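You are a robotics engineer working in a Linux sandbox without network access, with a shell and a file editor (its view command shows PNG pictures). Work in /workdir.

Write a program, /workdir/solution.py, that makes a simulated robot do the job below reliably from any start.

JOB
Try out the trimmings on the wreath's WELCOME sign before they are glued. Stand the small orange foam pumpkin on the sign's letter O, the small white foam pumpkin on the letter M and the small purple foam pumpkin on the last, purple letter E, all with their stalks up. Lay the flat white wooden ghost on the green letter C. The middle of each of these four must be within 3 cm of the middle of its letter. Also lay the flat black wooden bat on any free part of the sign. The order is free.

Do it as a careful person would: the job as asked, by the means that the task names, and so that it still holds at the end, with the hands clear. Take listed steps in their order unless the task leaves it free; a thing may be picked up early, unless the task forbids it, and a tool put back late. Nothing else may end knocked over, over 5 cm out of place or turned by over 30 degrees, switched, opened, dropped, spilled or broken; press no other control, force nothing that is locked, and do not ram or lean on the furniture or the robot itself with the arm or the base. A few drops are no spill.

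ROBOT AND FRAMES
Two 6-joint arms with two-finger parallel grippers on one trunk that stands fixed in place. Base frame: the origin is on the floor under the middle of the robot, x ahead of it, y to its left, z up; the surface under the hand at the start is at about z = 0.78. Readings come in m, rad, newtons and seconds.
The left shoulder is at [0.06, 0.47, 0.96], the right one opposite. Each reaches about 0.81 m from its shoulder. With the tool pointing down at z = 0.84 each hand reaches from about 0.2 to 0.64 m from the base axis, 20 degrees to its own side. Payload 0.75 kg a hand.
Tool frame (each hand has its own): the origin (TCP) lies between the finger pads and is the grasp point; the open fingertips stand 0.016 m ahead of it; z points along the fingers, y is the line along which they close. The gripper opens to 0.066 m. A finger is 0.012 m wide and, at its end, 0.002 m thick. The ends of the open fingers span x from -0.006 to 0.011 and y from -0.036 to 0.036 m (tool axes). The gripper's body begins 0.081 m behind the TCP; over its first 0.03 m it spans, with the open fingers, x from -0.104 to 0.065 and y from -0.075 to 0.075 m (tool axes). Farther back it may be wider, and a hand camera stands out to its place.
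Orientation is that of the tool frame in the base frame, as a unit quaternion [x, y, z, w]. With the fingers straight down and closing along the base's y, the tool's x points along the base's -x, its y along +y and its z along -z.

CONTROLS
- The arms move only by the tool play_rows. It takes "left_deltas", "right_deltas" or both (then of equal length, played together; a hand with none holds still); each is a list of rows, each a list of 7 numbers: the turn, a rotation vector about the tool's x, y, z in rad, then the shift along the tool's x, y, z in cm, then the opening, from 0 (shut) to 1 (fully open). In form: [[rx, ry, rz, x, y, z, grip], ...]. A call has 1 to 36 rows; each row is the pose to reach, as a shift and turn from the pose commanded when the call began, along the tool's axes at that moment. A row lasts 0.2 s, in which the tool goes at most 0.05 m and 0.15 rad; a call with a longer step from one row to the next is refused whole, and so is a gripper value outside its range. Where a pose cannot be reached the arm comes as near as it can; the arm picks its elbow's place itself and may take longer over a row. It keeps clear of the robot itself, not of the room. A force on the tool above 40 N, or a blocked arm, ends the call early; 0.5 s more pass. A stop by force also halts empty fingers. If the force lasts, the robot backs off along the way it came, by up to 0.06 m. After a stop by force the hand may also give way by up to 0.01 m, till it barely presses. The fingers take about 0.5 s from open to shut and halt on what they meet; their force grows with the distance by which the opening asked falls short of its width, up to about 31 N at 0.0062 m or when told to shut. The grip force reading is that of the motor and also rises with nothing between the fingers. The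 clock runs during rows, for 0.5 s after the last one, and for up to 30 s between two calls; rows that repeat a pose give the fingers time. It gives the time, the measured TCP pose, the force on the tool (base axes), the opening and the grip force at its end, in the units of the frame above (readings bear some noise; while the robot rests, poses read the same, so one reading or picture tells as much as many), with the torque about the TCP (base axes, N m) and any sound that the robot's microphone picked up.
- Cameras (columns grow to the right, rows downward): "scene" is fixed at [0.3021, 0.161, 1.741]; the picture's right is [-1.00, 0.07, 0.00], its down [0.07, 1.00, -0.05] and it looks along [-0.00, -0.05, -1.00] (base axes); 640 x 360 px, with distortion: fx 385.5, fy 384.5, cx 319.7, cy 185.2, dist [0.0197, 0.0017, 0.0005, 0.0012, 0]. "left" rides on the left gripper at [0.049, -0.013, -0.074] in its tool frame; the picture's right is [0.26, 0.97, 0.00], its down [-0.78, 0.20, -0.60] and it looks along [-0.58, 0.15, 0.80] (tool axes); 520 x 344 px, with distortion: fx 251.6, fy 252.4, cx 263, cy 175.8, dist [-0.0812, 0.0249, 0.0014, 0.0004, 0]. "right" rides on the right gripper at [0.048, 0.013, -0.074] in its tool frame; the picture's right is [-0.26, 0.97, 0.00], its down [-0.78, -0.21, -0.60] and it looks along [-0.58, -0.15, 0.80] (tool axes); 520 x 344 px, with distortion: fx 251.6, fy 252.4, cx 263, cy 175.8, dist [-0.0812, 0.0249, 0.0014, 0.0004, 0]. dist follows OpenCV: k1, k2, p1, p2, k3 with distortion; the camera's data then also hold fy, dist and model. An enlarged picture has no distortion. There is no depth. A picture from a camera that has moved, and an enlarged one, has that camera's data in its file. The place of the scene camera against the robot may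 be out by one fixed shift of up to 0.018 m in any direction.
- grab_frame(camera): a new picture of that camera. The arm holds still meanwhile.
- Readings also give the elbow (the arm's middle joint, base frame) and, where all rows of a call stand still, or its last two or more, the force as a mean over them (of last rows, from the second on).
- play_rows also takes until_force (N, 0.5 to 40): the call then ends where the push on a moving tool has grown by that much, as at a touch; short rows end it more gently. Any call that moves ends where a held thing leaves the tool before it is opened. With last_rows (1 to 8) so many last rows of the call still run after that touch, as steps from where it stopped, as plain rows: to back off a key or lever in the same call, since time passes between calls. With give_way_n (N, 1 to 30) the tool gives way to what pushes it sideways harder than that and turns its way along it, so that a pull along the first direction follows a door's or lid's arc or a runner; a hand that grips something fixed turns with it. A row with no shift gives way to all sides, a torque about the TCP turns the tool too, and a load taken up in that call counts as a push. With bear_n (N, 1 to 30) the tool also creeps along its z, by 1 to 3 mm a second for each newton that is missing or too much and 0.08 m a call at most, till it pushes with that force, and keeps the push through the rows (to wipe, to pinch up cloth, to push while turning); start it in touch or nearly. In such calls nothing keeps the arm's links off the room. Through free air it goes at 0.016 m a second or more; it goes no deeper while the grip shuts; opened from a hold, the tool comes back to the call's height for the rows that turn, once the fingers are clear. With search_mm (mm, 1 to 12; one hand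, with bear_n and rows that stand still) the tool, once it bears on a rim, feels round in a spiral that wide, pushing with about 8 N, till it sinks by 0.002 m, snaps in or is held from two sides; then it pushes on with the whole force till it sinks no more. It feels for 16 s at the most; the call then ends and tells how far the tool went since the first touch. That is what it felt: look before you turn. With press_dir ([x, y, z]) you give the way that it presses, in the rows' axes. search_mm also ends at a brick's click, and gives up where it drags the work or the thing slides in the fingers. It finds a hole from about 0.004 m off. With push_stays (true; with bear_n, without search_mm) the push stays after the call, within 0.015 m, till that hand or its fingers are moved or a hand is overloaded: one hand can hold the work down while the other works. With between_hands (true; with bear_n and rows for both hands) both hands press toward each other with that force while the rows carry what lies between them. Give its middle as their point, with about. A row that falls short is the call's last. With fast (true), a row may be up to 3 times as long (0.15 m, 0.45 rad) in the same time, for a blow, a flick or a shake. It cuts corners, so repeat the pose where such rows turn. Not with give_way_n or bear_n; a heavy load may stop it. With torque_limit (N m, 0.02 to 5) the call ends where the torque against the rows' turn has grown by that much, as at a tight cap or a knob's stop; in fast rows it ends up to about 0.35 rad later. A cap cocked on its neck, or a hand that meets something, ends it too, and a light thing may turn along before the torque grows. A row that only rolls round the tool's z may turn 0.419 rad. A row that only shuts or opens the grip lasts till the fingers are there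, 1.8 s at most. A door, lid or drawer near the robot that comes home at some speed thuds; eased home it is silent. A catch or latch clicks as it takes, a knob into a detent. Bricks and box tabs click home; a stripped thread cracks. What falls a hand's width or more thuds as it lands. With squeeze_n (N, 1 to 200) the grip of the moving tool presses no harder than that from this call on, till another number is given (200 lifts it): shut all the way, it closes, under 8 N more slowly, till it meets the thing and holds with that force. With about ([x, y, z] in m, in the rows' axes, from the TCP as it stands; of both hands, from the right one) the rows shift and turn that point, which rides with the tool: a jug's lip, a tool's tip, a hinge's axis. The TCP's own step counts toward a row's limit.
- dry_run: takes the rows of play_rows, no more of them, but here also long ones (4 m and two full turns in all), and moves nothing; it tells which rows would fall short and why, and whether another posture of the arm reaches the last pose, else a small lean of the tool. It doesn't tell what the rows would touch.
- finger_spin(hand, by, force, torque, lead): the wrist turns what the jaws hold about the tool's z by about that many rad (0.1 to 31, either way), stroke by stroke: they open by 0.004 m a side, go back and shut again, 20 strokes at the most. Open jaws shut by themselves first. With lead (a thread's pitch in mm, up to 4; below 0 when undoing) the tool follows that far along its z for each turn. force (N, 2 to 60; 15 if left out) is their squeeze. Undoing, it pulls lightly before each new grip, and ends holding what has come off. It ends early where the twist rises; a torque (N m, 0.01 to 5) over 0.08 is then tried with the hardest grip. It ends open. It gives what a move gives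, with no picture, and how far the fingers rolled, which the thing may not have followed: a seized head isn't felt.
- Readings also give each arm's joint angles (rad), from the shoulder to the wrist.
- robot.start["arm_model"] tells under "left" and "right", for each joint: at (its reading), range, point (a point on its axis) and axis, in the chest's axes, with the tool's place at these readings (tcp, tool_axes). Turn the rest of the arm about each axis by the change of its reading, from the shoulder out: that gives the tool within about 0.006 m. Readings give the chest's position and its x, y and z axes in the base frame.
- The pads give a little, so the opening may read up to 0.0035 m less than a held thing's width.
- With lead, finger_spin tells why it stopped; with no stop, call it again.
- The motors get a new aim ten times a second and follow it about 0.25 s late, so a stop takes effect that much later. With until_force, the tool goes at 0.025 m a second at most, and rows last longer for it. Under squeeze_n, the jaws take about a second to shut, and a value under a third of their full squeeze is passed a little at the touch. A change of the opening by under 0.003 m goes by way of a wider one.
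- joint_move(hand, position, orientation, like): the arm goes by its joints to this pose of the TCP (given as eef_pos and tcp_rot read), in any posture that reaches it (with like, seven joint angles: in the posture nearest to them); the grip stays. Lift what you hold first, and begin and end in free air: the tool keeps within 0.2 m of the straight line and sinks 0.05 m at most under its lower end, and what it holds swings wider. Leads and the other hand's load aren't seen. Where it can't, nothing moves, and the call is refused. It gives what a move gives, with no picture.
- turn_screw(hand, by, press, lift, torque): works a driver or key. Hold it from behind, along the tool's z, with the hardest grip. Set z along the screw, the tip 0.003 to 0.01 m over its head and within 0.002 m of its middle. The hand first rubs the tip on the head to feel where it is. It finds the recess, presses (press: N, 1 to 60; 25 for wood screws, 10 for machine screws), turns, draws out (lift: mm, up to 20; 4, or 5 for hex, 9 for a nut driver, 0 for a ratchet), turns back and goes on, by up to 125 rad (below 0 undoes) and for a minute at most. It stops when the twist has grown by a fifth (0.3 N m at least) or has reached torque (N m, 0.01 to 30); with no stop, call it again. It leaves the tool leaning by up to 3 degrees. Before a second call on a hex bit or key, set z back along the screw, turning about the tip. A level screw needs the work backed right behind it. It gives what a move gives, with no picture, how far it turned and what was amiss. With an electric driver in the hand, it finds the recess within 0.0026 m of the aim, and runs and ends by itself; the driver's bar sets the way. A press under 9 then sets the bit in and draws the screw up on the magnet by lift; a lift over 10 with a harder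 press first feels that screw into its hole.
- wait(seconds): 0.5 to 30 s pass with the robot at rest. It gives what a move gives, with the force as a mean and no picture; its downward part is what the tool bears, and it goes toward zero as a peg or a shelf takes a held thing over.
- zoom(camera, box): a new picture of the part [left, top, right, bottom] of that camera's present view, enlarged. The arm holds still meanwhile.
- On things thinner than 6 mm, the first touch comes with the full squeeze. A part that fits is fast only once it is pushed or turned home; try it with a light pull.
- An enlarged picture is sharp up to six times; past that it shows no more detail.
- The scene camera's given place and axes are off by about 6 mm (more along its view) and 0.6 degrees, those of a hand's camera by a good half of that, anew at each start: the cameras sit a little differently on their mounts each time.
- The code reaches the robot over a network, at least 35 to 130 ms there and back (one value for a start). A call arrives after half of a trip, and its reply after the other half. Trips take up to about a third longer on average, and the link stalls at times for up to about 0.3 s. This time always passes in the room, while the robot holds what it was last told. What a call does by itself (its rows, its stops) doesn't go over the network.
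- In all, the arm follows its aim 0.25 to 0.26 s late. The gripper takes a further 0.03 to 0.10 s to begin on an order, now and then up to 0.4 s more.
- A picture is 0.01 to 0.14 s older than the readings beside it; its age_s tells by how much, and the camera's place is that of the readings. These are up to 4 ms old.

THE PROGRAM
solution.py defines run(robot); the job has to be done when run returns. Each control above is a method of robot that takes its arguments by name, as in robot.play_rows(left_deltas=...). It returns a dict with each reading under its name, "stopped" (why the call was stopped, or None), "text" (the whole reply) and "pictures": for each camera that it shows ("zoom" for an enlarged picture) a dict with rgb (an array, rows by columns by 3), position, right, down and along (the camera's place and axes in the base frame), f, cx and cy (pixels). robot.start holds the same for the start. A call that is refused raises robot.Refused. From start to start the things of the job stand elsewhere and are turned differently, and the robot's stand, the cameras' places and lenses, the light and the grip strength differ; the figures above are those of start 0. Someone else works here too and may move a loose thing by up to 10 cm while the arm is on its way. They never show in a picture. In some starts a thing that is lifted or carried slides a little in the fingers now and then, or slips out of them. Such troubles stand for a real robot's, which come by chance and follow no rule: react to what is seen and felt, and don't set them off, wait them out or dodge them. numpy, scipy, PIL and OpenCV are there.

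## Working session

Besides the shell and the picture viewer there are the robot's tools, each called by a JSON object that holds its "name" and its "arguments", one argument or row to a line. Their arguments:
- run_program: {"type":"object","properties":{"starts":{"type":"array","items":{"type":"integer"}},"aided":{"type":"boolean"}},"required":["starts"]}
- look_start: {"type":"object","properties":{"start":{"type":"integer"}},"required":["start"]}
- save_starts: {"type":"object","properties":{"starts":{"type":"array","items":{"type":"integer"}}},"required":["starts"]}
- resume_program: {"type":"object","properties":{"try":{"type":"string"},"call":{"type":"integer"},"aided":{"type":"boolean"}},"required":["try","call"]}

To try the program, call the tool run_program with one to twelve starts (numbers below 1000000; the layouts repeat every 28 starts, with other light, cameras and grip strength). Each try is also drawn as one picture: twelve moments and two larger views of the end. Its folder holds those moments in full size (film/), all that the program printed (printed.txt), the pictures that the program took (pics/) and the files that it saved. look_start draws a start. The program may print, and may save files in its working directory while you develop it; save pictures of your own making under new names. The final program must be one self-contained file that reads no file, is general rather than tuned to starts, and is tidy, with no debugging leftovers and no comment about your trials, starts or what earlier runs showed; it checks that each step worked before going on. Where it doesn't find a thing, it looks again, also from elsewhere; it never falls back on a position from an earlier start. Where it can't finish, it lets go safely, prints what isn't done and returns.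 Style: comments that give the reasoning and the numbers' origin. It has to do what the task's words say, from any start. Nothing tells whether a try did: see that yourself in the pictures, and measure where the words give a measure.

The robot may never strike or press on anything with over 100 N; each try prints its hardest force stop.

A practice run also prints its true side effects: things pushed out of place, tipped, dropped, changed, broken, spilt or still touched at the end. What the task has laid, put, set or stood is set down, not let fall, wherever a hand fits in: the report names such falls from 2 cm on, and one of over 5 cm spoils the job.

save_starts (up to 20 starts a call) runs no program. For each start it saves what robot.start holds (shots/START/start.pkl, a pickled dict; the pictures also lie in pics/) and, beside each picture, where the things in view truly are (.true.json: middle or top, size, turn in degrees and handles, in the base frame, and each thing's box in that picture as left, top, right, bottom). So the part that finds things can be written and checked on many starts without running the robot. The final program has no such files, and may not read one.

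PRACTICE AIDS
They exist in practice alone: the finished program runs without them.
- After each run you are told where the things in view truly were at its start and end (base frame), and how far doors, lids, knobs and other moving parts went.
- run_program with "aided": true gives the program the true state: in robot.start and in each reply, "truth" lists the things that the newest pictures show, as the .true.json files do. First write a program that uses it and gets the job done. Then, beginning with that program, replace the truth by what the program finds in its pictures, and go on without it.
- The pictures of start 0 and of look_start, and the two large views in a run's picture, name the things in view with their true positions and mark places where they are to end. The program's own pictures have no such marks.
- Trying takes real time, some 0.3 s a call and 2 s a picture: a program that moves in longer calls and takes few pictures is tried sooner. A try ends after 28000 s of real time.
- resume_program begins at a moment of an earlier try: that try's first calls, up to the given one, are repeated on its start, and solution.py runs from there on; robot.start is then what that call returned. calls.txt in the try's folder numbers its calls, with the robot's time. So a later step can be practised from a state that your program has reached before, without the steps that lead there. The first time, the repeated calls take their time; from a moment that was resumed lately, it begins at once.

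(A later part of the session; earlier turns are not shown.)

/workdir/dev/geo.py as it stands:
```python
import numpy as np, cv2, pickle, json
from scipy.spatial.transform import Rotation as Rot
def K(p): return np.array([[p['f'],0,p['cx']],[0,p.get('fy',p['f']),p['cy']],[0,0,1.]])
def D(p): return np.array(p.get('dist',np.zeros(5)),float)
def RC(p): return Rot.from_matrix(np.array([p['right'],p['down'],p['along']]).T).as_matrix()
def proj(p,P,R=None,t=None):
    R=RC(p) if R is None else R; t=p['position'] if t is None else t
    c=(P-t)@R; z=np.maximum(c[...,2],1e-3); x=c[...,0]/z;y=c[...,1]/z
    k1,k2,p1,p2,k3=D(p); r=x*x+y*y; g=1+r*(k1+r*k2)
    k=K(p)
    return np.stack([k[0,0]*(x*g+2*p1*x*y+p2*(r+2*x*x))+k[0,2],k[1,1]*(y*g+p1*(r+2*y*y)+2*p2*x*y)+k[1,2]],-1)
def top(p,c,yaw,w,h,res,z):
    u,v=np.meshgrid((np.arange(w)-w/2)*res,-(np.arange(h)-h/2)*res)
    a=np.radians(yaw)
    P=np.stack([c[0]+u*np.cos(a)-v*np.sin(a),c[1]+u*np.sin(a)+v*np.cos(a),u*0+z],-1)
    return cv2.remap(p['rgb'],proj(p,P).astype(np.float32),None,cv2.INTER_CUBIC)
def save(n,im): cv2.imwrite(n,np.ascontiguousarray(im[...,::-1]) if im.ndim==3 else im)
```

{"name": "run_program", "arguments": {
  "starts": [0,3,12],
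  "aided": true
}}

```text
start 0: the program ran to its end; ended at 118 s after 103 calls; force stops 0; side effects: none; picture: runs/006_start0/film.png
truly, at the start (base frame, m): wooden ghost middle [0.328, 0.108, 0.781], turned -90.0 degrees; welcome sign middle [0.484, 0.06, 0.783], turned -90.0 degrees; wooden bat middle [0.467, 0.363, 0.781], turned -63.0 degrees; foam pumpkin middle [0.345, -0.144, 0.804], turned 114.0 degrees; sign face top [0.484, -0.062, 0.784], turned -91.0 degrees; foam pumpkin middle [0.277, -0.008, 0.804], turned 23.0 degrees; foam pumpkin middle [0.468, -0.216, 0.804], turned -108.0 degrees; tied mesh curl middle [0.777, 0.208, 0.824], its own corners [[0.758, 0.268, 0.803], [0.824, 0.181, 0.826], [0.809, 0.165, 0.824], [0.72, 0.222, 0.812]], 82% lying open; tied mesh curl middle [0.8, 0.144, 0.832], its own corners [[0.797, 0.171, 0.834], [0.831, 0.161, 0.832], [0.822, 0.135, 0.828], [0.771, 0.115, 0.819]], 100% lying open
truly, at the end (base frame, m): wooden ghost middle [0.328, 0.108, 0.781], turned -90.0 degrees; welcome sign middle [0.484, 0.06, 0.783], turned -90.0 degrees; wooden bat middle [0.467, 0.363, 0.781], turned -63.0 degrees; foam pumpkin middle [0.345, -0.144, 0.804], turned 114.0 degrees; sign face top [0.484, -0.062, 0.784], turned -91.0 degrees; foam pumpkin middle [0.277, -0.008, 0.804], turned 23.0 degrees; foam pumpkin middle [0.468, -0.216, 0.804], turned -108.0 degrees

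start 3: the program ran to its end; ended at 120 s after 103 calls; force stops 0; side effects: none; picture: runs/006_start3/film.png
truly, at the start (base frame, m): wooden ghost middle [0.273, 0.273, 0.781], turned 99.0 degrees; welcome sign middle [0.403, 0.092, 0.783], turned 89.0 degrees; wooden bat middle [0.322, 0.4, 0.781], turned 15.0 degrees; foam pumpkin middle [0.235, -0.113, 0.804], turned 121.0 degrees; sign face top [0.407, 0.213, 0.784], turned 88.0 degrees; foam pumpkin middle [0.231, 0.104, 0.804], turned 17.0 degrees; foam pumpkin middle [0.393, -0.342, 0.804], turned 3.0 degrees; flat striped mesh piece middle [0.562, 0.65, 0.782], its own corners [[0.467, 0.777, 0.787], [0.467, 0.523, 0.79], [0.657, 0.523, 0.79], [0.658, 0.777, 0.787]], 100% lying open; tied mesh curl middle [0.727, 0.208, 0.824], its own corners [[0.708, 0.268, 0.803], [0.774, 0.181, 0.826], [0.759, 0.165, 0.824], [0.67, 0.222, 0.812]], 82% lying open; tied mesh curl middle [0.758, 0.055, 0.814], its own corners [[0.771, 0.044, 0.81], [0.77, 0.085, 0.813], [0.754, 0.08, 0.812], [0.743, 0.027, 0.81]], 100% lying open; tied mesh curl middle [0.75, 0.144, 0.832], its own corners [[0.747, 0.171, 0.834], [0.781, 0.161, 0.832], [0.772, 0.135, 0.828], [0.721, 0.115, 0.819]], 100% lying open; tied mesh curl middle [0.768, 0.09, 0.84], its own corners [[0.762, 0.047, 0.825], [0.787, 0.129, 0.834], [0.781, 0.128, 0.832], [0.745, 0.054, 0.826]], 56% lying open; tied mesh curl middle [0.765, 0.12, 0.871], its own corners [[0.731, 0.108, 0.878], [0.771, 0.159, 0.853], [0.788, 0.146, 0.862], [0.753, 0.095, 0.887]], 32% lying open
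truly, at the end (base frame, m): wooden ghost middle [0.273, 0.273, 0.781], turned 99.0 degrees; welcome sign middle [0.403, 0.092, 0.783], turned 89.0 degrees; wooden bat middle [0.322, 0.4, 0.781], turned 15.0 degrees; foam pumpkin middle [0.235, -0.113, 0.804], turned 121.0 degrees; sign face top [0.407, 0.213, 0.784], turned 88.0 degrees; foam pumpkin middle [0.231, 0.104, 0.804], turned 17.0 degrees; foam pumpkin middle [0.393, -0.342, 0.804], turned 3.0 degrees; flat striped mesh piece middle [0.562, 0.65, 0.782], its own corners [[0.467, 0.777, 0.787], [0.467, 0.523, 0.79], [0.657, 0.523, 0.79], [0.658, 0.777, 0.787]], 100% lying open

start 12: the program ran to its end; ended at 111 s after 103 calls; force stops 0; side effects: none; picture: runs/006_start12/film.png
truly, at the start (base frame, m): wooden ghost middle [0.34, 0.136, 0.781], turned 156.0 degrees; welcome sign middle [0.484, 0.01, 0.783], turned -90.0 degrees; wooden bat middle [0.285, 0.373, 0.781], turned -154.0 degrees; foam pumpkin middle [0.336, -0.209, 0.804], turned 11.0 degrees; sign face top [0.484, -0.112, 0.784], turned -91.0 degrees; foam pumpkin middle [0.308, -0.08, 0.804], turned 178.0 degrees; foam pumpkin middle [0.42, -0.323, 0.804], turned 75.0 degrees
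truly, at the end (base frame, m): wooden ghost middle [0.34, 0.136, 0.781], turned 156.0 degrees; welcome sign middle [0.484, 0.01, 0.783], turned -90.0 degrees; wooden bat middle [0.285, 0.373, 0.781], turned -154.0 degrees; foam pumpkin middle [0.336, -0.209, 0.804], turned 11.0 degrees; sign face top [0.484, -0.112, 0.784], turned -91.0 degrees; foam pumpkin middle [0.308, -0.08, 0.804], turned 178.0 degrees; foam pumpkin middle [0.42, -0.323, 0.804], turned 75.0 degrees
```

```bash
cd /workdir; sed -n 20,45p runs/006_start0/out.txt | cut -c5-; cat > dev/err.py <<'EOF'
import sys; sys.path.insert(0,'dev')
from geo import *
np.set_printoptions(precision=1,suppress=True,linewidth=200)
sift=cv2.SIFT_create(contrastThreshold=0.02)
def back(p,uv,z,R=None,t=None):
    R=RC(p) if R is None else R; t=p['position'] if t is None else t
    n=cv2.undistortPoints(np.array(uv,float).reshape(-1,1,2),K(p),D(p))[:,0]
    d=np.c_[n,np.ones(len(n))]@R.T
    return t+d*((z-t[2])/d[:,2])[:,None]
def feats(p,c,w,h,res,z):
    im=top(p,c,0,w,h,res,z); g=cv2.cvtColor(im,cv2.COLOR_RGB2GRAY)
    k,d=sift.detectAndCompute(g,None)
    uv=np.array([x.pt for x in k]); P=np.c_[c[0]+(uv[:,0]-w/2)*res,c[1]-(uv[:,1]-h/2)*res,np.full(len(uv),z)]
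    return P,d
for run in sys.argv[1:]:
    L=pickle.load(open(run+'/log.pkl','rb'))
    Z=[r['pictures']['zoom'] for t,r in L if t=='zoom']
    S=[t for t in L[0][1]['truth'] if t['name']=='welcome sign'][0]
    F=[feats(z,np.array(S['centre'][:2])+[0,k],260,260,.0008,.784) for z,k in zip(Z,(-.16,0,.16))]
    RP=np.vstack([f[0] for f in F]);RD=np.vstack([f[1] for f in F])
    print(run,len(RP))
    for h,r in L:
        if h not in('left','right'): continue
        p=r['pictures'][h]; c=back(p,[[260,130]],.784)[0]
        P,d=feats(p,c,600,600,.0008,.784)
        M=np.linalg.norm(P[:,None]-RP[None],axis=2)<.07
        m=[a[0] for a in cv2.BFMatcher().knnMatch(d,RD,2,mask=M.astype(np.uint8)) if len(a)==2 and a[0].distance<.8*a[1].distance]
        if len(m)<12: continue
        uv=proj(p,P[[a.queryIdx for a in m]]); X=RP[[a.trainIdx for a in m]]
        R=RC(p); rv=Rot.from_matrix(R.T).as_rotvec(); tv=-R.T@p['position']
        ok,rv,tv,inl=cv2.solvePnPRansac(X,uv,K(p),D(p),rv.reshape(3,1).copy(),tv.reshape(3,1).copy(),True,1000,2.5)
        if not ok or len(inl)<12: continue
        Rt=Rot.from_rotvec(rv.ravel()).as_matrix().T; tt=-Rt@tv.ravel()
        dR=Rt@R.T; tcp=np.array(r[h+'_eef_pos']); true=tt+dR@(tcp-p['position'])
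        q=np.array(r[h+'_joint angles']); s=1 if h=='left' else -1
        A=Rot.from_euler('z',-s*q[0]).as_matrix()
        print(h[0],len(inl),np.degrees(q[[0,1,3,4,5,6]]).round(),'rot(rad,tan,z)',A.T@Rot.from_matrix(dR).as_rotvec(degrees=True),'dp',1000*(true-tcp))
EOF
python3 dev/err.py runs/006_start*
```

```text
 [0.56 0.45 0.85] err [-3.6 -2.4  3.2] [-0.3  0.3  0. ] F [-19.6, 0.9, 0.6] None False
 [0.56 0.45 0.82] err [ 0.2 -2.5  8.4] [-0.3 -0.2  0. ] F [4.1, -1.3, 5.9] None False
 [0.56 0.45 0.81] err [ 0.5 -2.5  7.7] [-0.3 -0.1  0. ] F [4.2, -0.7, 6.4] None False
 [0.56  0.45  0.805] err [ 0.6 -2.5  7.7] [-0.3 -0.1  0. ] F [2.9, 0.2, 5.9] None False
 [0.56 0.45 0.8 ] err [ 0.6 -2.3  6.8] [-0.3  0.   0. ] F [1.4, -0.1, 4.9] None False
 [0.56  0.45  0.796] err [ 0.3 -2.4  6.7] [-0.3  0.   0. ] F [4.3, 0.0, 5.5] None False
 [0.56  0.45  0.792] err [ 0.2 -2.3  6.6] [-0.3  0.   0. ] F [0.4, -0.2, 5.6] None False
 [0.56  0.45  0.788] err [ 0.3 -2.2 10.4] [-0.3  0.   0. ] F [-6.2, 0.0, 10.8] None False
 [0.56  0.45  0.784] err [ 0.6 -2.1 14.2] [-0.3 -0.1  0.3] F [-8.6, 0.5, 16.0] None False
 [0.56 0.45 0.78] err [ 1.1 -1.9 18.2] [-0.3 -0.2  0.8] F [-13.5, 0.2, 21.6] None False
 [0.56 0.45 0.79] err [ 1.  -1.9  8.3] [-0.2 -0.1  0.8] F [-8.2, 0.0, 10.2] None False
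 [0.56 0.45 0.8 ] err [-1.  -2.1 -1.4] [-0.2  0.5 -0.3] F [-4.8, 0.5, -0.5] None False
 [0.56 0.45 0.81] err [ -5.2  -1.8 -11.3] [-0.2  1.7 -0.3] F [0.8, 0.7, -4.7] None False
 [0.56 0.45 0.85] err [ -7.5  -1.7 -20.2] [-0.2  2.7 -0.2] F [-0.6, 0.3, -9.6] None False
 [0.562 0.45  0.85 ] err [ -6.5  -1.7 -16.5] [-0.2  2.4 -0.2] F [-3.8, 0.2, -8.1] None False
 [0.564 0.45  0.85 ] err [ -5.7  -2.  -12.9] [-0.2  2.1 -0.2] F [-7.0, 0.1, -7.2] None False
 [0.566 0.45  0.85 ] err [-4.6 -2.  -9.3] [-0.2  1.5 -0.2] F [-10.7, 0.2, -4.3] None False
 [0.564 0.45  0.85 ] err [-2.6 -2.  -9.1] [-0.2  1.5 -0.2] F [11.7, -0.2, -2.2] None False
 [0.562 0.45  0.85 ] err [ -2.8  -1.9 -11.1] [-0.2  1.8 -0.2] F [20.2, -1.8, -3.8] None False
 [0.56 0.45 0.85] err [ -4.1  -1.9 -14.5] [-0.2  2.4 -0.2] F [24.7, -1.1, -4.0] None False
 [0.56  0.452 0.85 ] err [ -4.5  -3.  -14.3] [-0.2  2.4 -0.1] F [23.7, -1.1, -4.6] None False
 [0.56  0.454 0.85 ] err [ -4.7  -3.  -14.2] [-0.2  2.4  0. ] F [19.4, -1.2, -3.8] None False
 [0.56  0.456 0.85 ] err [ -4.4  -3.1 -14. ] [-0.2  2.3  0. ] F [18.2, -1.2, -3.9] None False
 [0.56  0.454 0.85 ] err [ -4.4  -1.1 -13.8] [-0.2  2.2  0. ] F [16.6, -1.6, -4.5] None False
 [0.56  0.452 0.85 ] err [ -4.6  -0.3 -13.6] [-0.2  2.2 -0.1] F [15.1, -0.4, -4.3] None False
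 [0.56 0.45 0.85] err [ -4.6  -0.8 -13.3] [-0.2  2.2 -0.1] F [15.0, -0.3, -3.6] None False
runs/006_start0 1613
l 19 [ 55.  41.  52. -25.  83.  80.] rot(rad,tan,z) [-2.8 -6.8 -7.6] dp [-24.6   9.9  32.4]
l 21 [53. 19. 98. -2. 50.  5.] rot(rad,tan,z) [-2.   0.1 -0.4] dp [ 12.4 -13.1   5.9]
l 18 [ 62.  22.  94. -11.  54.  41.] rot(rad,tan,z) [-1.1 -1.7 -1.8] dp [ 9.4 -7.5  1.1]
l 21 [55. 28. 82. -1. 70. 62.] rot(rad,tan,z) [-0.6 -1.2 -0.8] dp [ 9.8 -9.  -0.8]
l 32 [ 34.  -0. 120.   7.  48. -27.] rot(rad,tan,z) [13.   8.1  9.5] dp [ -2.5 -74.5  20.5]
l 31 [ 51.   3. 110. -12.  57.  50.] rot(rad,tan,z) [-13.1   3.8  -2.7] dp [56.4  8.2 28. ]
l 15 [38. 13. 96. -0. 73. 69.] rot(rad,tan,z) [-38.2   4.2  -5.7] dp [100.9  85.3  39.4]
l 35 [ 24.  26.  74.   0.  80. -71.] rot(rad,tan,z) [30.4 25.5 -0. ] dp [  43.7 -134.4   22.4]
l 15 [ 38.  34.  73.  10.  62. -39.] rot(rad,tan,z) [13.5 29.8 -1.8] dp [ 48.2 -72.2 116.8]
l 16 [42. 17. 99. -0. 66. 73.] rot(rad,tan,z) [-17.2  -1.6  -6.8] dp [20.8 37.9 47.8]
r 13 [ 58.  26.  85. -26.  64.  84.] rot(rad,tan,z) [-1.3 -0.9 -2.7] dp [1.2 0.4 4.4]
r 12 [60. 12. 99.  0. 54. -2.] rot(rad,tan,z) [16.9 27.5 -9.2] dp [ 99.1  84.9 126.4]
runs/006_start12 1552
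l 14 [ 34.   4. 113.   0.  64. -10.] rot(rad,tan,z) [-3.4  3.3  1.8] dp [-9.6  4.3  4.4]
l 17 [ 35.   5. 106.   0.  70. -33.] rot(rad,tan,z) [-11.2  -0.1  -7.5] dp [ 15.1  48.1 -13.7]
r 15 [ 53.  35.  63. -12.  73.  51.] rot(rad,tan,z) [-0.9  0.2  1.8] dp [-11.4  15.7   3.1]
r 13 [ 22.  29.  80.  26.  68. -86.] rot(rad,tan,z) [25.7 -2.8 20.1] dp [ 46.2 -36.1 -62.5]
r 14 [ 48.   8. 115.   1.  43.  -5.] rot(rad,tan,z) [-4.1 -3.3  3.4] dp [-16.6  12.3 -12.9]
r 19 [ 36. -12. 137.   8.  32. -18.] rot(rad,tan,z) [-2.  -0.1  1.7] dp [-15.5  17.8   4.2]
r 23 [41. 24. 83. -8. 61. 31.] rot(rad,tan,z) [ 11.6 -15.6  16.3] dp [  3.5 -41.6 -33.4]
r 15 [ 38.  28.  81. -22.  56.  57.] rot(rad,tan,z) [5.5 6.7 5.7] dp [ 12.8   7.1 -10.4]
r 15 [ 68.  25.  91. -27.  61.  86.] rot(rad,tan,z) [ 0.4  1.7 -1.3] dp [-21.   36.7  18.3]
r 21 [ 46.  38.  58. -10.  73.  42.] rot(rad,tan,z) [18.9 15.   2.4] dp [53.6  7.6 -5.2]
runs/006_start3 1282
l 17 [ 51.  39.  60.  -0.  81. -23.] rot(rad,tan,z) [-12.7   2.8  -5.4] dp [ 24.7  12.7 -20.4]
l 15 [61. 34. 74. -1. 73.  1.] rot(rad,tan,z) [-2.4  3.5  1.4] dp [-0.1  7.9  2.1]
l 12 [65. 41. 52. -9. 75. 35.] rot(rad,tan,z) [-10.7   6.3  -0.4] dp [17.1 16.1 18.8]
l 13 [ 41.  37.  57.   7.  73. -28.] rot(rad,tan,z) [ 2.5 -8.  -2.4] dp [-31.6   6.9   4.7]
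l 16 [44. 47. 44. -6. 76. 23.] rot(rad,tan,z) [-3.   7.1 -0.1] dp [-1.5 16.5 29. ]
r 12 [ 59.  28.  74.  14.  58. -35.] rot(rad,tan,z) [ 2.4  8.3 -0.8] dp [14.5 18.5 31. ]
r 20 [ 53.  19.  89.   0.  73. -24.] rot(rad,tan,z) [0.3 0.7 1.3] dp [ 5.4  3.3 -0.3]
r 13 [ 48.  26.  85. -16.  70.  97.] rot(rad,tan,z) [-1.8  0.6  0.9] dp [ 1.3  7.3 -0.7]
```

```bash
cd /workdir; cat >> dev/geo.py <<'EOF'
np.set_printoptions(precision=1,suppress=True,linewidth=200)
def back(p,uv,z,R=None,t=None):
    R=RC(p) if R is None else R; t=p['position'] if t is None else t
    n=cv2.undistortPoints(np.array(uv,float).reshape(-1,1,2),K(p),D(p))[:,0]
    d=np.c_[n,np.ones(len(n))]@R.T
    return t+d*((z-t[2])/d[:,2])[:,None]
IX=[0,1,3,4,5,6]
def fk(m,q):
    R=np.eye(3);t=np.array([0,0,.96]);ax=[];pt=[]
    for i,a in zip(IX,q):
        w=np.array(m['axis'][i]);w=w/np.linalg.norm(w);p=np.array(m['point'][i])
        ax.append(R@w);pt.append(R@p+t)
        r=Rot.from_rotvec(w*(a-m['at'][i])).as_matrix()
        t=t+R@(p-r@p);R=R@r
    P=R@m['tcp']+t
    J=np.array([np.r_[np.cross(w,P-p),w] for w,p in zip(ax,pt)]).T
    return P,R@np.array(m['tool_axes']).T,J
EOF
cat > dev/lag.py <<'EOF'
import sys,re; sys.path.insert(0,'dev')
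from geo import *
run=sys.argv[1]
L=pickle.load(open(run+'/log.pkl','rb')); M=[r for t,r in L if t=='move']
lines=open(run+'/out.txt').read().split('\n')[4:-1]
prev=M[1]
for l,r in list(zip(lines,M[2:]))[:int(sys.argv[2])]:
    h=l.split()[0]; v=[np.array(x.replace(',',' ').split(),float) for x in re.findall(r'\[(.*?)\]',l)]
    q=np.array(r[h+'_joint angles'])[IX];q0=np.array(prev[h+'_joint angles'])[IX]
    P,R,J=fk(L[0][1]['arm_model'][h],q)
    print(h[0],'moved',np.degrees(q-q0),'err',1000*np.linalg.solve(J,np.r_[v[1]/1000,np.radians(v[2])]).round(3),'fk',1000*(P-r[h+'_eef_pos']),round(r['clock']-prev['clock'],1));prev=r
EOF
python3 dev/lag.py runs/006_start0 37
```

```text
l moved [68.5  5.3 -2.1 -0.5 -4.  23.8] err [ -2. -13.  -0.   3.  18.   1.] fk [ 0.1 -0.   0.7] 3.6
l moved [ 41.8  50.4 -59.4 -24.7   4.3  67. ] err [ -0.   1.  -5.   2.   8. -10.] fk [0.8 0.6 0.7] 3.0
l moved [   0.1  -18.1   42.2   35.2  -30.6 -121.7] err [-0. 17. -8. -6.  5.  5.] fk [ 0.2 -0.5  0. ] 3.9
l moved [ -1.6  -4.1   3.9 -12.5  -1.9  46.8] err [  5.  30. -11.  -6.  14.   4.] fk [-0.1 -0.3 -0.4] 2.1
l moved [-22.6  19.  -31.8  22.9  10.7 -61.6] err [ 4. -4. -3. -7. 10. 10.] fk [ 0.1 -0.1  0.3] 2.0
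l moved [ 31.5 -15.8  28.3 -31.9  -7.3  96.9] err [ -0.  33. -13.  -2.  12.  -3.] fk [-0.1 -0.2  0.6] 2.3
l moved [ -7.4   6.3 -12.5  10.3  16.3  21.1] err [  5. -10.   5.  -9.   8.   1.] fk [0.1 0.  0.4] 1.9
l moved [-21.3 -28.8  38.1   7.8 -21.7 -88.8] err [  6.  16.  -6. -11.  11.  13.] fk [ 0.4  0.1 -0.2] 2.6
l moved [ 17.8   2.9  -9.5 -19.7   8.9  77.2] err [ -1. -13.   3.   3.  11.  -8.] fk [-0.1 -0.1  0.1] 2.3
l moved [-18.1  35.  -52.1  -1.   20.9  14.8] err [ 4. -0. -4.  3. 10. -4.] fk [ 0.1  0.3 -0.3] 2.3
l moved [  5.1 -24.7  38.1  13.1  -5.4   3.9] err [ -2.  32. -15.  -4.  15.  -2.] fk [-0.2 -0.1 -0.2] 1.9
l moved [ -14.7   13.3  -22.7    0.4    7.6 -139.6] err [  2. -12.   8.   3.   3.   3.] fk [-0.   0.2  0.6] 4.0
l moved [ 14.4   7.4  -0.3   9.4 -18.2  31.7] err [ 0. -4. -2. -4. 19.  1.] fk [ 0.4 -0.2  0.8] 2.1
l moved [  3.9 -17.1  25.6  -9.7   4.  111.9] err [  2.  29. -18.  -4.  13.   0.] fk [-0.3  0.3 -0.2] 3.7
l moved [-28.3 -23.6  11.1   0.3  12.  -59.2] err [  7.  22. -17.   4.  10.   7.] fk [-0.1  0.1  0.2] 2.2
l moved [-11.1  42.4 -32.3   0.1 -10.7 -11.2] err [  3. -13.  11.   6.   6.   1.] fk [ 0.2 -0.4  0.3] 2.4
l moved [ 0.   2.5  0.7  0.  -3.6 -0.1] err [  3. -15.  -4.   6.  15.   1.] fk [-0.2 -0.4 -0.1] 1.0
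l moved [ 0.   1.1  0.2  0.  -1.3  0. ] err [  3. -12.  -6.   6.  16.   0.] fk [ 0.2 -0.5  0. ] 1.1
l moved [ 0.   0.4  0.3  0.  -0.7  0. ] err [  3. -12.  -7.   6.  17.   0.] fk [-0.3 -0.4  0.2] 1.0
l moved [-0.1  0.7  0.   0.  -0.6  0. ] err [  2. -10.  -8.   6.  17.  -0.] fk [0.2 0.3 0.1] 0.9
l moved [ 0.   0.3  0.2  0.  -0.6  0. ] err [  3. -11.  -5.   6.  16.  -0.] fk [0.3 0.5 0.6] 1.1
l moved [ 0.   0.5  0.1  0.  -0.4  0. ] err [  2. -11.  -4.   6.  15.  -0.] fk [ 0.   0.4 -0.1] 1.0
l moved [ 0.   0.   0.   0.  -0.1  0. ] err [  2. -17.  -7.   6.  24.  -1.] fk [0.3 0.3 0.1] 1.0
l moved [ 0.   0.   0.   0.  -0.1  0.3] err [  2. -24.  -8.   6.  30.   5.] fk [0.4 0.1 0.3] 1.1
l moved [ 0.   0.   0.   0.  -0.1  0.5] err [  2. -31. -11.   6.  38.  13.] fk [ 0.1 -0.1  0.3] 1.0
l moved [0.  0.  0.  0.  0.1 0. ] err [  2. -13.  -8.   4.  18.  14.] fk [ 0.  -0.1  0.2] 1.1
l moved [ 0.   0.  -0.1  0.   0.7 -1.1] err [ 3.  5. -4.  4.  8. -5.] fk [-0.2  0.2  0.2] 0.9
l moved [0.  0.  0.  0.  1.2 0.1] err [ 2. 23.  1.  5.  6. -6.] fk [-0.2  0.1  0.2] 1.1
l moved [ 0.  -2.6 -1.6  0.   5.3  0. ] err [ 2. 38.  5.  6.  3. -4.] fk [-0.2  0.1 -0.7] 1.2
l moved [ 0.  -0.1 -0.8  0.   0.4  0. ] err [ 2. 32.  3.  6.  7. -4.] fk [ 0.3 -0.1  0.3] 1.0
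l moved [ 0.   0.  -0.7  0.   0.4  0. ] err [ 2. 25.  2.  5. 10. -3.] fk [0.3 0.1 0.2] 1.0
l moved [ 0.   0.  -0.8  0.   0.4  0. ] err [ 3. 16.  5.  5.  5. -3.] fk [ 0.3 -0.   0.4] 1.0
l moved [0. 0. 0. 0. 0. 0.] err [ 2. 22. -7.  5. 11. -3.] fk [ 0.3 -0.   0.2] 1.0
l moved [ 0.   0.   0.5  0.  -0.1  0. ] err [  2.  28. -11.   5.  14.  -3.] fk [-0.  -0.  -0.2] 0.9
l moved [ 0.  -0.1  0.8  0.  -0.3  0. ] err [  2.  36. -13.   6.  18.  -4.] fk [0.  0.1 0.4] 1.0
l moved [-0.1 -0.1  0.2  0.  -0.1  0. ] err [  4.  35. -11.   6.  18.   0.] fk [-0.2  0.2  0.1] 1.0
l moved [-0.2  0.   0.   0.   0.  -0.1] err [ 4. 34. -9.  6. 17.  2.] fk [ 0.1 -0.3  0. ] 1.0
```

```bash
cd /workdir; cat > dev/err.py <<'EOF'
import sys; sys.path.insert(0,'dev')
from geo import *
from scipy.optimize import least_squares
RES=.001; X0,Y0,NX,NY=.1,-.65,700,1350
GX,GY=np.meshgrid(X0+RES*np.arange(NX),Y0+RES*np.arange(NY),indexing='ij')
def view(p,H,R=None,t=None,sl=np.s_[:,:],ok=None):
    R=RC(p) if R is None else R; t=p['position'] if t is None else t
    P=np.stack([GX[sl],GY[sl],H[sl]],-1); uv=proj(p,P,R,t).astype(np.float32)
    c=(P-t)@R
    ok=np.ones(p['rgb'].shape[:2],np.uint8) if ok is None else ok
    m=(cv2.remap(ok,uv,None,cv2.INTER_NEAREST)>0)&(c[...,2]>.5*np.linalg.norm(c,axis=-1))
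    return cv2.remap(p['rgb'],uv,None,cv2.INTER_LINEAR,borderMode=cv2.BORDER_REPLICATE),m
def band(im):
    f=im.astype(np.float32); return cv2.GaussianBlur(f,(0,0),1.0)-cv2.GaussianBlur(f,(0,0),4)
def finger_mask(p):
    g=cv2.GaussianBlur(p['rgb'].max(2),(0,0),1.5)<62
    g=cv2.morphologyEx(g.astype(np.uint8),cv2.MORPH_OPEN,np.ones((13,13)))
    return cv2.dilate(g,np.ones((9,9)))
def register(p,ref,H,ok):
    R0,t0=RC(p),p['position']; x=np.zeros(6)
    pose=lambda x:(Rot.from_rotvec(x[:3]).as_matrix()@R0,t0+x[3:])
    i,j=int((t0[0]-X0)/RES),int((t0[1]-Y0)/RES); w=330
    sl=np.s_[max(0,i-w):i+w,max(0,j-w):j+w]; A=ref[sl]
    for half,srch,scale in((20,40,.003),(16,10,.001),(14,5,.0006),(14,3,.0006)):
        R,t=pose(x)
        im,m=view(p,H,R,t,sl,ok); m&=np.hypot(GX[sl]-t[0],GY[sl]-t[1])<1.7*(t[2]-.78)
        B=band(im); m=cv2.erode(m.astype(np.uint8),np.ones((2*half+3,)*2))
        S=[];T=[];e=half+srch
        for a in range(e,m.shape[0]-e,12):
            for b in range(e,m.shape[1]-e,12):
                if not m[a,b]: continue
                q=B[a-half:a+half+1,b-half:b+half+1]
                if q.std()<3: continue
                c=cv2.matchTemplate(A[a-e:a+e+1,b-e:b+e+1],q,cv2.TM_CCOEFF_NORMED)
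                u,v=np.unravel_index(c.argmax(),c.shape)
                if c[u,v]<.55 or min(u,v)==0 or max(u,v)==2*srch: continue
                du=(c[u+1,v]-c[u-1,v])/2/(2*c[u,v]-c[u+1,v]-c[u-1,v]);dv=(c[u,v+1]-c[u,v-1])/2/(2*c[u,v]-c[u,v+1]-c[u,v-1])
                s=np.array([GX[sl][a,b],GY[sl][a,b],H[sl][a,b]]);S.append(s);T.append(s+RES*np.array([u+du-srch,v+dv-srch,0]))
        if len(S)<8: return None
        S=np.array(S);T=np.array(T);uv=proj(p,S,R,t)
        if srch>20:
            d=T-S; n=(np.linalg.norm(d[:,None]-d[None],axis=2)<.008); k=n[n.sum(1).argmax()]; uv=uv[k];T=T[k]
        f=lambda x:np.r_[((back(p,uv,T[:,2],*pose(x))-T)[:,:2]/scale).ravel(),x[:3]/.1,x[3:]/.03]
        s=least_squares(f,x,loss='soft_l1' if srch>20 else 'cauchy',x_scale=[.01]*3+[.001]*3); x=s.x
    r=np.linalg.norm(s.fun[:-6].reshape(-1,2),axis=1)*scale
    return *pose(x),(r<.001).sum(),len(r),np.sqrt(np.diag(np.linalg.inv(s.jac.T@s.jac)))
if __name__=='__main__':
  out=[]
  for run in sys.argv[1:]:
    L=pickle.load(open(run+'/log.pkl','rb'))
    Z=[r['pictures'][t] for t,r in L if t in('scene','zoom')]
    S=[t for t in L[0][1]['truth'] if t['name']=='welcome sign'][0]
    dx=GX-S['centre'][0]
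    H=np.where((abs(dx)<.08)&(abs(GY-S['centre'][1])<.245),.784+dx*.013,np.where(dx>.05,.782,.78))
    M=np.zeros((NX,NY,3),np.uint8)
    for z in Z:
        im,m=view(z,H); M[m]=im[m]
    ref=band(M); save('m.png',M)
    print(run)
    FM={h:1-(np.mean([finger_mask(r['pictures'][h]) for t,r in L if t==h],0)>.6).astype(np.uint8) for h in('left','right')}
    for h,r in L:
        if h not in('left','right'): continue
        p=r['pictures'][h]; o=register(p,ref,H,FM[h])
        if o is None: continue
        Rt,tt,n,N,sd=o
        dR=Rt@RC(p).T; tcp=np.array(r[h+'_eef_pos']); true=tt+dR@(tcp-p['position'])
        q=np.array(r[h+'_joint angles']); s=1 if h=='left' else -1
        A=Rot.from_euler('z',-s*q[0]).as_matrix()
        if n>.6*N and n>20: print(h[0],n,N,np.degrees(q[IX]).round(),'rot',A.T@Rot.from_matrix(dR).as_rotvec(degrees=True),'dp',1000*(true-tcp)); out.append((run,h,q[IX],Rot.from_matrix(dR).as_rotvec(),true-tcp,tcp,L[0][1]['arm_model'][h]))
        else: print('fail',n,N)
  pickle.dump(out,open('dev/errs.pkl','wb'))
EOF
time python3 dev/err.py runs/006_start*
```

```text
runs/006_start0
l 182 238 [ 13.  -9. 111.   0.  78.  13.] rot [ 0.3 -1.4 -0.5] dp [11.2 -6.6 -1.5]
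l 472 488 [ 55.  41.  52. -25.  83.  80.] rot [-0.1 -1.  -0.9] dp [10.1 -8.2  0.5]
l 51 68 [ 55.  23.  94.  11.  52. -42.] rot [ 0.6 -1.8 -0.1] dp [  0.6 -13.   -0.6]
l 207 223 [53. 19. 98. -2. 50.  5.] rot [ 0.  -1.8 -0.4] dp [  5.8 -12.8  -0.3]
l 255 268 [ 31.  38.  66.  21.  61. -56.] rot [ 0.1 -2.   0.2] dp [  5.4 -10.6   1.4]
l 127 154 [ 62.  22.  94. -11.  54.  41.] rot [ 0.5 -1.7 -0.4] dp [  5.3 -13.9  -1.8]
l 244 254 [55. 28. 82. -1. 70. 62.] rot [ 0.  -1.5 -0.4] dp [  8.4 -10.6  -2.2]
l 263 314 [ 34.  -0. 120.   7.  48. -27.] rot [ 0.1 -1.7 -0.2] dp [  7.1 -11.1  -0.3]
l 270 306 [ 51.   3. 110. -12.  57.  50.] rot [-0.  -1.3 -0.7] dp [  8.9 -10.5  -0.3]
l 374 434 [ 33.  38.  58. -13.  78.  65.] rot [ 0.1 -1.6 -0.9] dp [11.2 -5.4 -1.1]
l 302 359 [38. 13. 96. -0. 73. 69.] rot [ 0.  -1.5 -0.5] dp [10.5 -6.6 -3. ]
l 487 509 [ 24.  26.  74.   0.  80. -71.] rot [-0.2 -1.8 -0.4] dp [ 3.8 -8.6 -1.8]
l 264 270 [ 38.  34.  73.  10.  62. -39.] rot [ 0.  -2.  -0.2] dp [  4.9 -11.7  -0.5]
l 193 249 [42. 17. 99. -0. 66. 73.] rot [-0.1 -1.4 -0.4] dp [10.3 -6.9 -3. ]
l 87 95 [ 3. 38. 78.  0. 64.  2.] rot [ 0.5 -2.  -0.3] dp [13.1 -5.1 -4. ]
l 50 51 [ 2. 40. 79.  0. 61.  2.] rot [ 0.5 -1.7 -0.2] dp [ 12.6 -30.9  -3.3]
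l 29 29 [ 2. 41. 79.  0. 60.  2.] rot [ 0.5 -1.5 -0.1] dp [ 37.8 -31.   -2.3]
l 35 37 [ 2. 41. 79.  0. 60.  3.] rot [ 0.4 -2.  -0.3] dp [12.8 -5.4 -3.5]
l 36 38 [ 2. 41. 79.  0. 61.  2.] rot [ 0.3 -2.  -0.3] dp [13.  -5.2 -4.1]
r 37 41 [ 13.  -9. 111.   0.  79.  12.] rot [-3.8  1.1 -4.4] dp [ 0.8 10.1 18. ]
r 172 228 [51. 21. 86.  0. 74. 76.] rot [-1.1  0.2 -2.8] dp [ 4.3 -1.9  6.9]
r 282 302 [28. 42. 51.  0. 88. 58.] rot [-1.8 -0.5 -3.1] dp [ 4.1 -2.3  6.2]
r 151 225 [ 49.   9. 107.   6.  52. -21.] rot [-0.5  0.2 -2.8] dp [ 4.8 -9.6  6.9]
r 208 222 [ 58.  26.  85. -26.  64.  84.] rot [-0.8 -1.1 -2.5] dp [ 1.7 -0.8  4.8]
r 41 45 [ 50.  -4. 122. -28.  66. 103.] rot [ 0.4  0.8 -3.1] dp [11.4  4.3 14.1]
r 199 255 [60. 12. 99.  0. 54. -2.] rot [-0.5 -0.1 -2.9] dp [ 3.7 -8.4  6.2]
r 382 426 [ 31.  37.  63.  12.  72. -57.] rot [-0.8  0.3 -3.1] dp [  7.7 -11.2   7.5]
r 146 167 [ 54.  20. 102. -25.  45.  62.] rot [-0.  -0.7 -2.5] dp [ 1.4 -3.2  5.7]
r 98 119 [ 60.  20. 102. -22.  41.  50.] rot [-0.7 -0.7 -2.3] dp [ 1.3 -4.6  3.4]
r 231 306 [ 46.  15.  98.   9.  56. -34.] rot [-0.6  0.3 -2.9] dp [ 5.7 -9.8  7.3]
r 222 252 [ 58.  11. 106. -20.  45.  47.] rot [ 0.  -0.6 -2.5] dp [ 1.  -5.2  5.8]
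r 264 287 [ 43.  21.  95.   8.  41. -17.] rot [ 0.1  0.1 -2.8] dp [ 3.3 -9.3  5.6]
r 265 289 [29. 31. 76.  0. 74. 24.] rot [-1.8 -0.2 -3.2] dp [ 3.5 -4.2  6.8]
runs/006_start12
l 96 124 [ 13.  -9. 111.   0.  78.  13.] rot [-3.4  1.   0.1] dp [-10.8   4.8  -4.3]
l 217 293 [53. 18. 93.  0. 69.  1.] rot [-2.8  1.3  1.1] dp [-14.3  10.5  -3.1]
l 305 345 [32. 47. 46.  0. 87. 36.] rot [-3.5  1.5 -0.5] dp [-10.2  11.4  -2.9]
l 263 310 [ 37.  20.  91.   0.  71. -45.] rot [-3.4  1.4  0.8] dp [-14.1   9.7  -2.3]
l 166 228 [ 52.  17. 101.   0.  65.  34.] rot [-3.   1.5  1.3] dp [-10.6  10.5  -3.1]
l 58 72 [ 31.  21.  95. -16.  60.  81.] rot [-2.8  1.9  1.5] dp [ -8.9 -10.8  -5.8]
l 204 252 [ 34.   4. 113.   0.  64. -10.] rot [-3.1  1.3  1.2] dp [-12.4   7.6  -2.7]
l 234 253 [33. 35. 70.  0. 75. 66.] rot [-3.4  1.4  0.2] dp [-9.3 12.2 -2.4]
l 114 176 [ 69.  34.  73. -26.  69.  85.] rot [-1.5  1.3  1.7] dp [-8.3 19.3 -9.8]
l 50 62 [ 45.  15. 106. -17.  61.  94.] rot [-2.8  1.6  1.8] dp [-10.2  16.2  -4.8]
fail 87 165
l 252 281 [34. 31. 74.  0. 75. 61.] rot [-3.3  1.5  0.2] dp [-9.6 11.6 -2.9]
l 347 386 [49. 43. 51. -4. 73. 16.] rot [-3.   1.6  0. ] dp [-9.9 13.1 -4.4]
l 228 306 [ 35.   5. 106.   0.  70. -33.] rot [-3.3  1.2  0.8] dp [-14.1   7.8  -3.6]
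r 119 148 [ 13.  -9. 111.   0.  78.  13.] rot [-1.4 -1.6  2.2] dp [-15.2  12.1  -4.1]
r 232 281 [ 36.   4. 110. -26.  55.  72.] rot [-1.6 -0.6  2.8] dp [-14.4  17.8   1.1]
r 416 442 [ 53.  35.  63. -12.  73.  51.] rot [-1.8 -0.9  2.2] dp [-15.4  14.1   1.6]
r 81 91 [ 40.  17. 104.  27.  48. -72.] rot [-1.8 -0.7  2.4] dp [-13.7  11.    0.4]
r 262 275 [ 22.  29.  80.  26.  68. -86.] rot [-2.  -1.2  2. ] dp [-14.8  11.7  -2.5]
r 394 435 [ 37.  45.  44.   9.  80. -37.] rot [-1.9 -1.1  1.5] dp [-14.8  12.2  -1. ]
r 71 84 [ 41.  18. 102.  15.  54. -65.] rot [-2.8 -0.6  2.5] dp [-13.9  13.6  -0.8]
r 193 204 [ 27.  29.  84.  27.  63. -85.] rot [-2.  -1.3  2.1] dp [-14.6  11.1  -2.1]
r 78 112 [ 48.   8. 115.   1.  43.  -5.] rot [-1.7 -1.3  3.2] dp [-13.8  12.4  -0.3]
r 68 95 [ 36. -12. 137.   8.  32. -18.] rot [-1.8 -0.8  2.6] dp [-14.7  13.6   1.4]
r 405 448 [41. 24. 83. -8. 61. 31.] rot [-1.8 -0.9  2.4] dp [-15.3  14.3   0.7]
r 345 372 [ 38.  28.  81. -22.  56.  57.] rot [-1.8 -0.5  2.4] dp [-15.9  17.7   2.2]
r 65 85 [ 68.  25.  91. -27.  61.  86.] rot [-2.9 -0.8  3.2] dp [-18.5  16.2  -1.3]
r 365 424 [ 46.  38.  58. -10.  73.  42.] rot [-1.8 -0.9  2.1] dp [-15.7  14.1   1.4]
runs/006_start3
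l 214 242 [ 13.  -9. 111.   0.  78.  13.] rot [-4.6  1.2 -0.6] dp [-9.   2.4  0.3]
l 343 378 [ 51.  39.  60.  -0.  81. -23.] rot [-4.4  1.2 -0.7] dp [ 1.4 15.5  1.6]
l 331 342 [ 46.  38.  62. -18.  63.  45.] rot [-3.5  2.  -0.1] dp [-5.1 18.5 -5.3]
l 240 261 [61. 34. 74. -1. 73.  1.] rot [-4.2  1.3 -0.1] dp [ 0.8 16.2  1.7]
l 429 437 [65. 41. 52. -9. 75. 35.] rot [-3.5  1.8 -0.8] dp [-0.5 18.8 -2.7]
l 244 256 [ 46.  17. 103.   6.  38. -13.] rot [-2.9  1.   0.8] dp [ 2.3 16.9 -1.4]
l 157 196 [ 52.   4. 124. -32.  44.  82.] rot [-2.3  2.1  2.2] dp [-7.4 17.4 -5.3]
l 480 500 [ 41.  37.  57.   7.  73. -28.] rot [-3.8  0.8 -1.2] dp [ 0.9 15.6  0.6]
l 466 500 [ 32.  39.  55.   0.  87. -29.] rot [-4.5  1.2 -1.2] dp [-2.6 13.8  1.7]
l 353 374 [ 43.  -2. 123. -14.  38.  31.] rot [-2.6  1.7  1.3] dp [-4.1 16.4 -4.8]
l 235 245 [ 57.  18. 101. -29.  57.  88.] rot [-3.   2.4  1.6] dp [-7.  16.9 -5.3]
l 391 407 [44. 47. 44. -6. 76. 23.] rot [-3.7  1.4 -1.2] dp [-4.1 17.1 -2. ]
l 103 144 [ 54.   2. 125. -31.  56. 102.] rot [-2.7  2.2  2.3] dp [-11.   13.3  -5.9]
l 165 173 [28. 45. 53. -0. 82. 48.] rot [-5.   1.5 -0.9] dp [-8.3 10.   2.7]
r 90 100 [ 13.  -9. 111.   1.  79.  12.] rot [-0.8  0.8  1. ] dp [3.6 3.6 1.8]
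r 416 431 [ 54.  24.  80.   6.  63. -23.] rot [-0.9  0.1  1.2] dp [ 0.6  3.2 -1. ]
r 266 290 [ 21.  20.  96.  27.  55. -75.] rot [-0.9  0.   1.3] dp [ 0.1  5.9 -2.1]
r 301 323 [39. 23. 86.  1. 71. 52.] rot [-1.   0.6  1.1] dp [ 1.7  5.7 -1. ]
r 252 271 [ 53.  50.  42. -24.  85.  82.] rot [-0.9  0.5  0.7] dp [-0.   4.7 -0.1]
r 228 237 [ 43.  22.  94. -26.  54.  71.] rot [-1.1  0.5  1.1] dp [ 1.9  6.1 -0.4]
r 364 368 [29. 29. 80. -4. 58. 17.] rot [-1.1  0.5  1.1] dp [ 0.6  6.3 -0.6]
r 349 356 [ 22.  32.  75.   1.  73. -39.] rot [-1.   0.6  1.3] dp [1.6 5.5 0.2]
r 303 311 [ 59.  28.  74.  14.  58. -35.] rot [-0.9  0.1  1.2] dp [ 0.1  2.8 -1.1]
r 328 346 [ 43.  34.  72.   3.  60. -12.] rot [-1.   0.2  1.2] dp [ 0.   5.1 -1. ]
r 367 401 [ 53.  19.  89.   0.  73. -24.] rot [-0.8  0.2  1.3] dp [ 2.   3.2 -0.7]
r 137 153 [ 48.  26.  85. -16.  70.  97.] rot [-0.9  0.7  1. ] dp [ 2.4  5.7 -0.7]
r 503 540 [ 27.  42.  46.   0.  92. -53.] rot [-1.   0.3  0.9] dp [ 0.7  5.5 -0.4]
r 189 208 [ 53.  13. 104. -27.  57.  80.] rot [-0.9  0.5  1.1] dp [2.5 5.4 0.3]
real	1m44.661s
user	1m44.932s
sys	0m0.822s
```

```bash
cd /workdir; cat > dev/fit.py <<'EOF'
import sys; sys.path.insert(0,'dev')
from geo import *
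from scipy.optimize import least_squares
O=pickle.load(open('dev/errs.pkl','rb'))
def basis(m,q):
    P,R,J=fk(m,q); d=P-[.4,0,.78]; rad=np.hypot(*(P-m['point'][1])[:2])-.45
    z=np.zeros((3,3))
    B=np.c_[J,np.r_[np.eye(3),z],np.r_[R,z],np.r_[z,R],[-d[1],d[0],0,0,0,1],np.r_[d,0,0,0],J[:,1]*rad]
    sd=np.r_[[.03]*6,[.02]*3,[.003]*3,[.006]*3,.01,.015,.04]
    return B*sd,sd
for key in sorted({o[:2] for o in O}):
    o=[x for x in O if x[:2]==key]
    B=[basis(x[6],x[2])[0] for x in o]; sd=basis(o[0][6],o[0][2])[1]
    w=np.r_[[1/.001]*3,[1/.004]*3]
    f=lambda th:np.r_[np.concatenate([(b@th-np.r_[x[4],x[3]])*w for b,x in zip(B,o)]),th]
    s=least_squares(f,np.zeros(len(sd)),loss='soft_l1'); th=s.x*sd
    r=(s.fun[:-len(sd)].reshape(-1,6)/w)*np.r_[[1000]*3,[57.3]*3]
    print(key,'dq',np.degrees(th[:6]),'base',1000*th[6:9],'cam',1000*th[9:12],np.degrees(th[12:15]),'yaw,scale,sag',100*th[15:]); print('    med',np.median(abs(r),0).round(2).tolist(),'p85',np.percentile(abs(r),85,0))
EOF
python3 dev/fit.py; python3 -c "
import sys; sys.path.insert(0,'dev')
from geo import *
rows=[]
for h in('left','right'):
  for i in (1,9):
    d=pickle.load(open(f'shots/{i}/start.pkl','rb')); p=d['pictures'][h]
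    R=Rot.from_quat(d[h+'_tcp_rot']).as_matrix(); t=np.array(d[h+'_eef_pos'])
    print(i,h,(R.T@(p['position']-t)*1000),p['f'],p['cx'],p['cy'],p['dist'].tolist())
    im=cv2.resize(p['rgb'][75:185,130:400],None,fx=2.5,fy=2.5,interpolation=cv2.INTER_CUBIC)
    for y in(-.033,.033):
        for x in(-.006,.006):
            u=(proj(p,t+R@[x,y,.016])-[130,75]+.5)*2.5; cv2.circle(im,tuple(u.astype(int).tolist()),3,(0,255,0),-1)
    rows.append((255*(im/255)**.6).astype(np.uint8))
save('m.png',np.vstack([np.hstack(rows[:2]),np.hstack(rows[2:])]))
"
```

```text
('runs/006_start0', 'left') dq [ 0.1  0.  -0.4  0.1 -1.3 -0.3] base [ 1.7 -2.  -1.4] cam [-4.  -2.8  3.5] [-0.3 -0.1  0. ] yaw,scale,sag [-0.   0.3 -0.4]
    med [0.34, 0.31, 0.43, 0.12, 0.19, 0.06] p85 [0.6 0.8 0.9 0.2 0.2 0.2]
('runs/006_start0', 'right') dq [ 0.1  1.  -0.5 -1.  -0.4  3.4] base [ 4.4 -5.5 10.3] cam [ 5.5  1.3 -3.4] [ 0.4 -0.2  0.1] yaw,scale,sag [ 0.1 -0.4 -2.4]
    med [0.52, 0.55, 0.63, 0.11, 0.13, 0.08] p85 [1.8 1.1 3.  0.2 0.5 0.2]
('runs/006_start12', 'left') dq [-0.8 -0.4 -0.4  3.5  2.1 -1.3] base [-4.9 13.7 -8.3] cam [-2.3 -1.9 -0.7] [-0.1 -0.1  0. ] yaw,scale,sag [ 0.1 -0.1  1.1]
    med [0.17, 0.35, 0.38, 0.06, 0.04, 0.14] p85 [1.  0.8 0.7 0.2 0.3 0.2]
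('runs/006_start12', 'right') dq [ 0.6 -0.3  0.3 -1.8 -0.9 -1.2] base [-15.1  11.9  -1. ] cam [ 1.5 -0.4 -0.8] [-0.2  0.  -0. ] yaw,scale,sag [-0.1 -0.8  0.6]
    med [0.33, 0.31, 0.4, 0.06, 0.11, 0.06] p85 [0.8 0.9 2.4 0.3 0.5 0.2]
('runs/006_start3', 'left') dq [-1.6 -0.2 -0.1  4.4  1.6 -3.2] base [ 2.2  6.7 -2.1] cam [ 4.5  3.7 -2.2] [ 0.1 -0.1  0.1] yaw,scale,sag [ 0.2 -0.7 -0. ]
    med [0.15, 0.19, 0.16, 0.07, 0.08, 0.05] p85 [0.3 0.4 0.6 0.2 0.2 0.1]
('runs/006_start3', 'right') dq [ 0.6  0.4 -0.4 -0.9  0.5 -0.2] base [3.  2.1 1.3] cam [0.6 0.2 0.1] [ 0.1 -0.  -0. ] yaw,scale,sag [ 0.1 -0.4 -0.9]
    med [0.14, 0.29, 0.4, 0.11, 0.03, 0.06] p85 [0.4 0.5 0.7 0.2 0.2 0.1]
1 left [ 48.2 -12.5 -73.6] 251.6 263.0 175.8 [-0.0812, 0.0249, 0.0014, 0.0004, 0.0]
9 left [ 48.9 -13.  -73.8] 251.6 263.0 175.8 [-0.0812, 0.0249, 0.0014, 0.0004, 0.0]
1 right [ 48.5  13.9 -73. ] 251.6 263.0 175.8 [-0.0812, 0.0249, 0.0014, 0.0004, 0.0]
9 right [ 49.   12.2 -72.9] 251.6 263.0 175.8 [-0.0812, 0.0249, 0.0014, 0.0004, 0.0]
```

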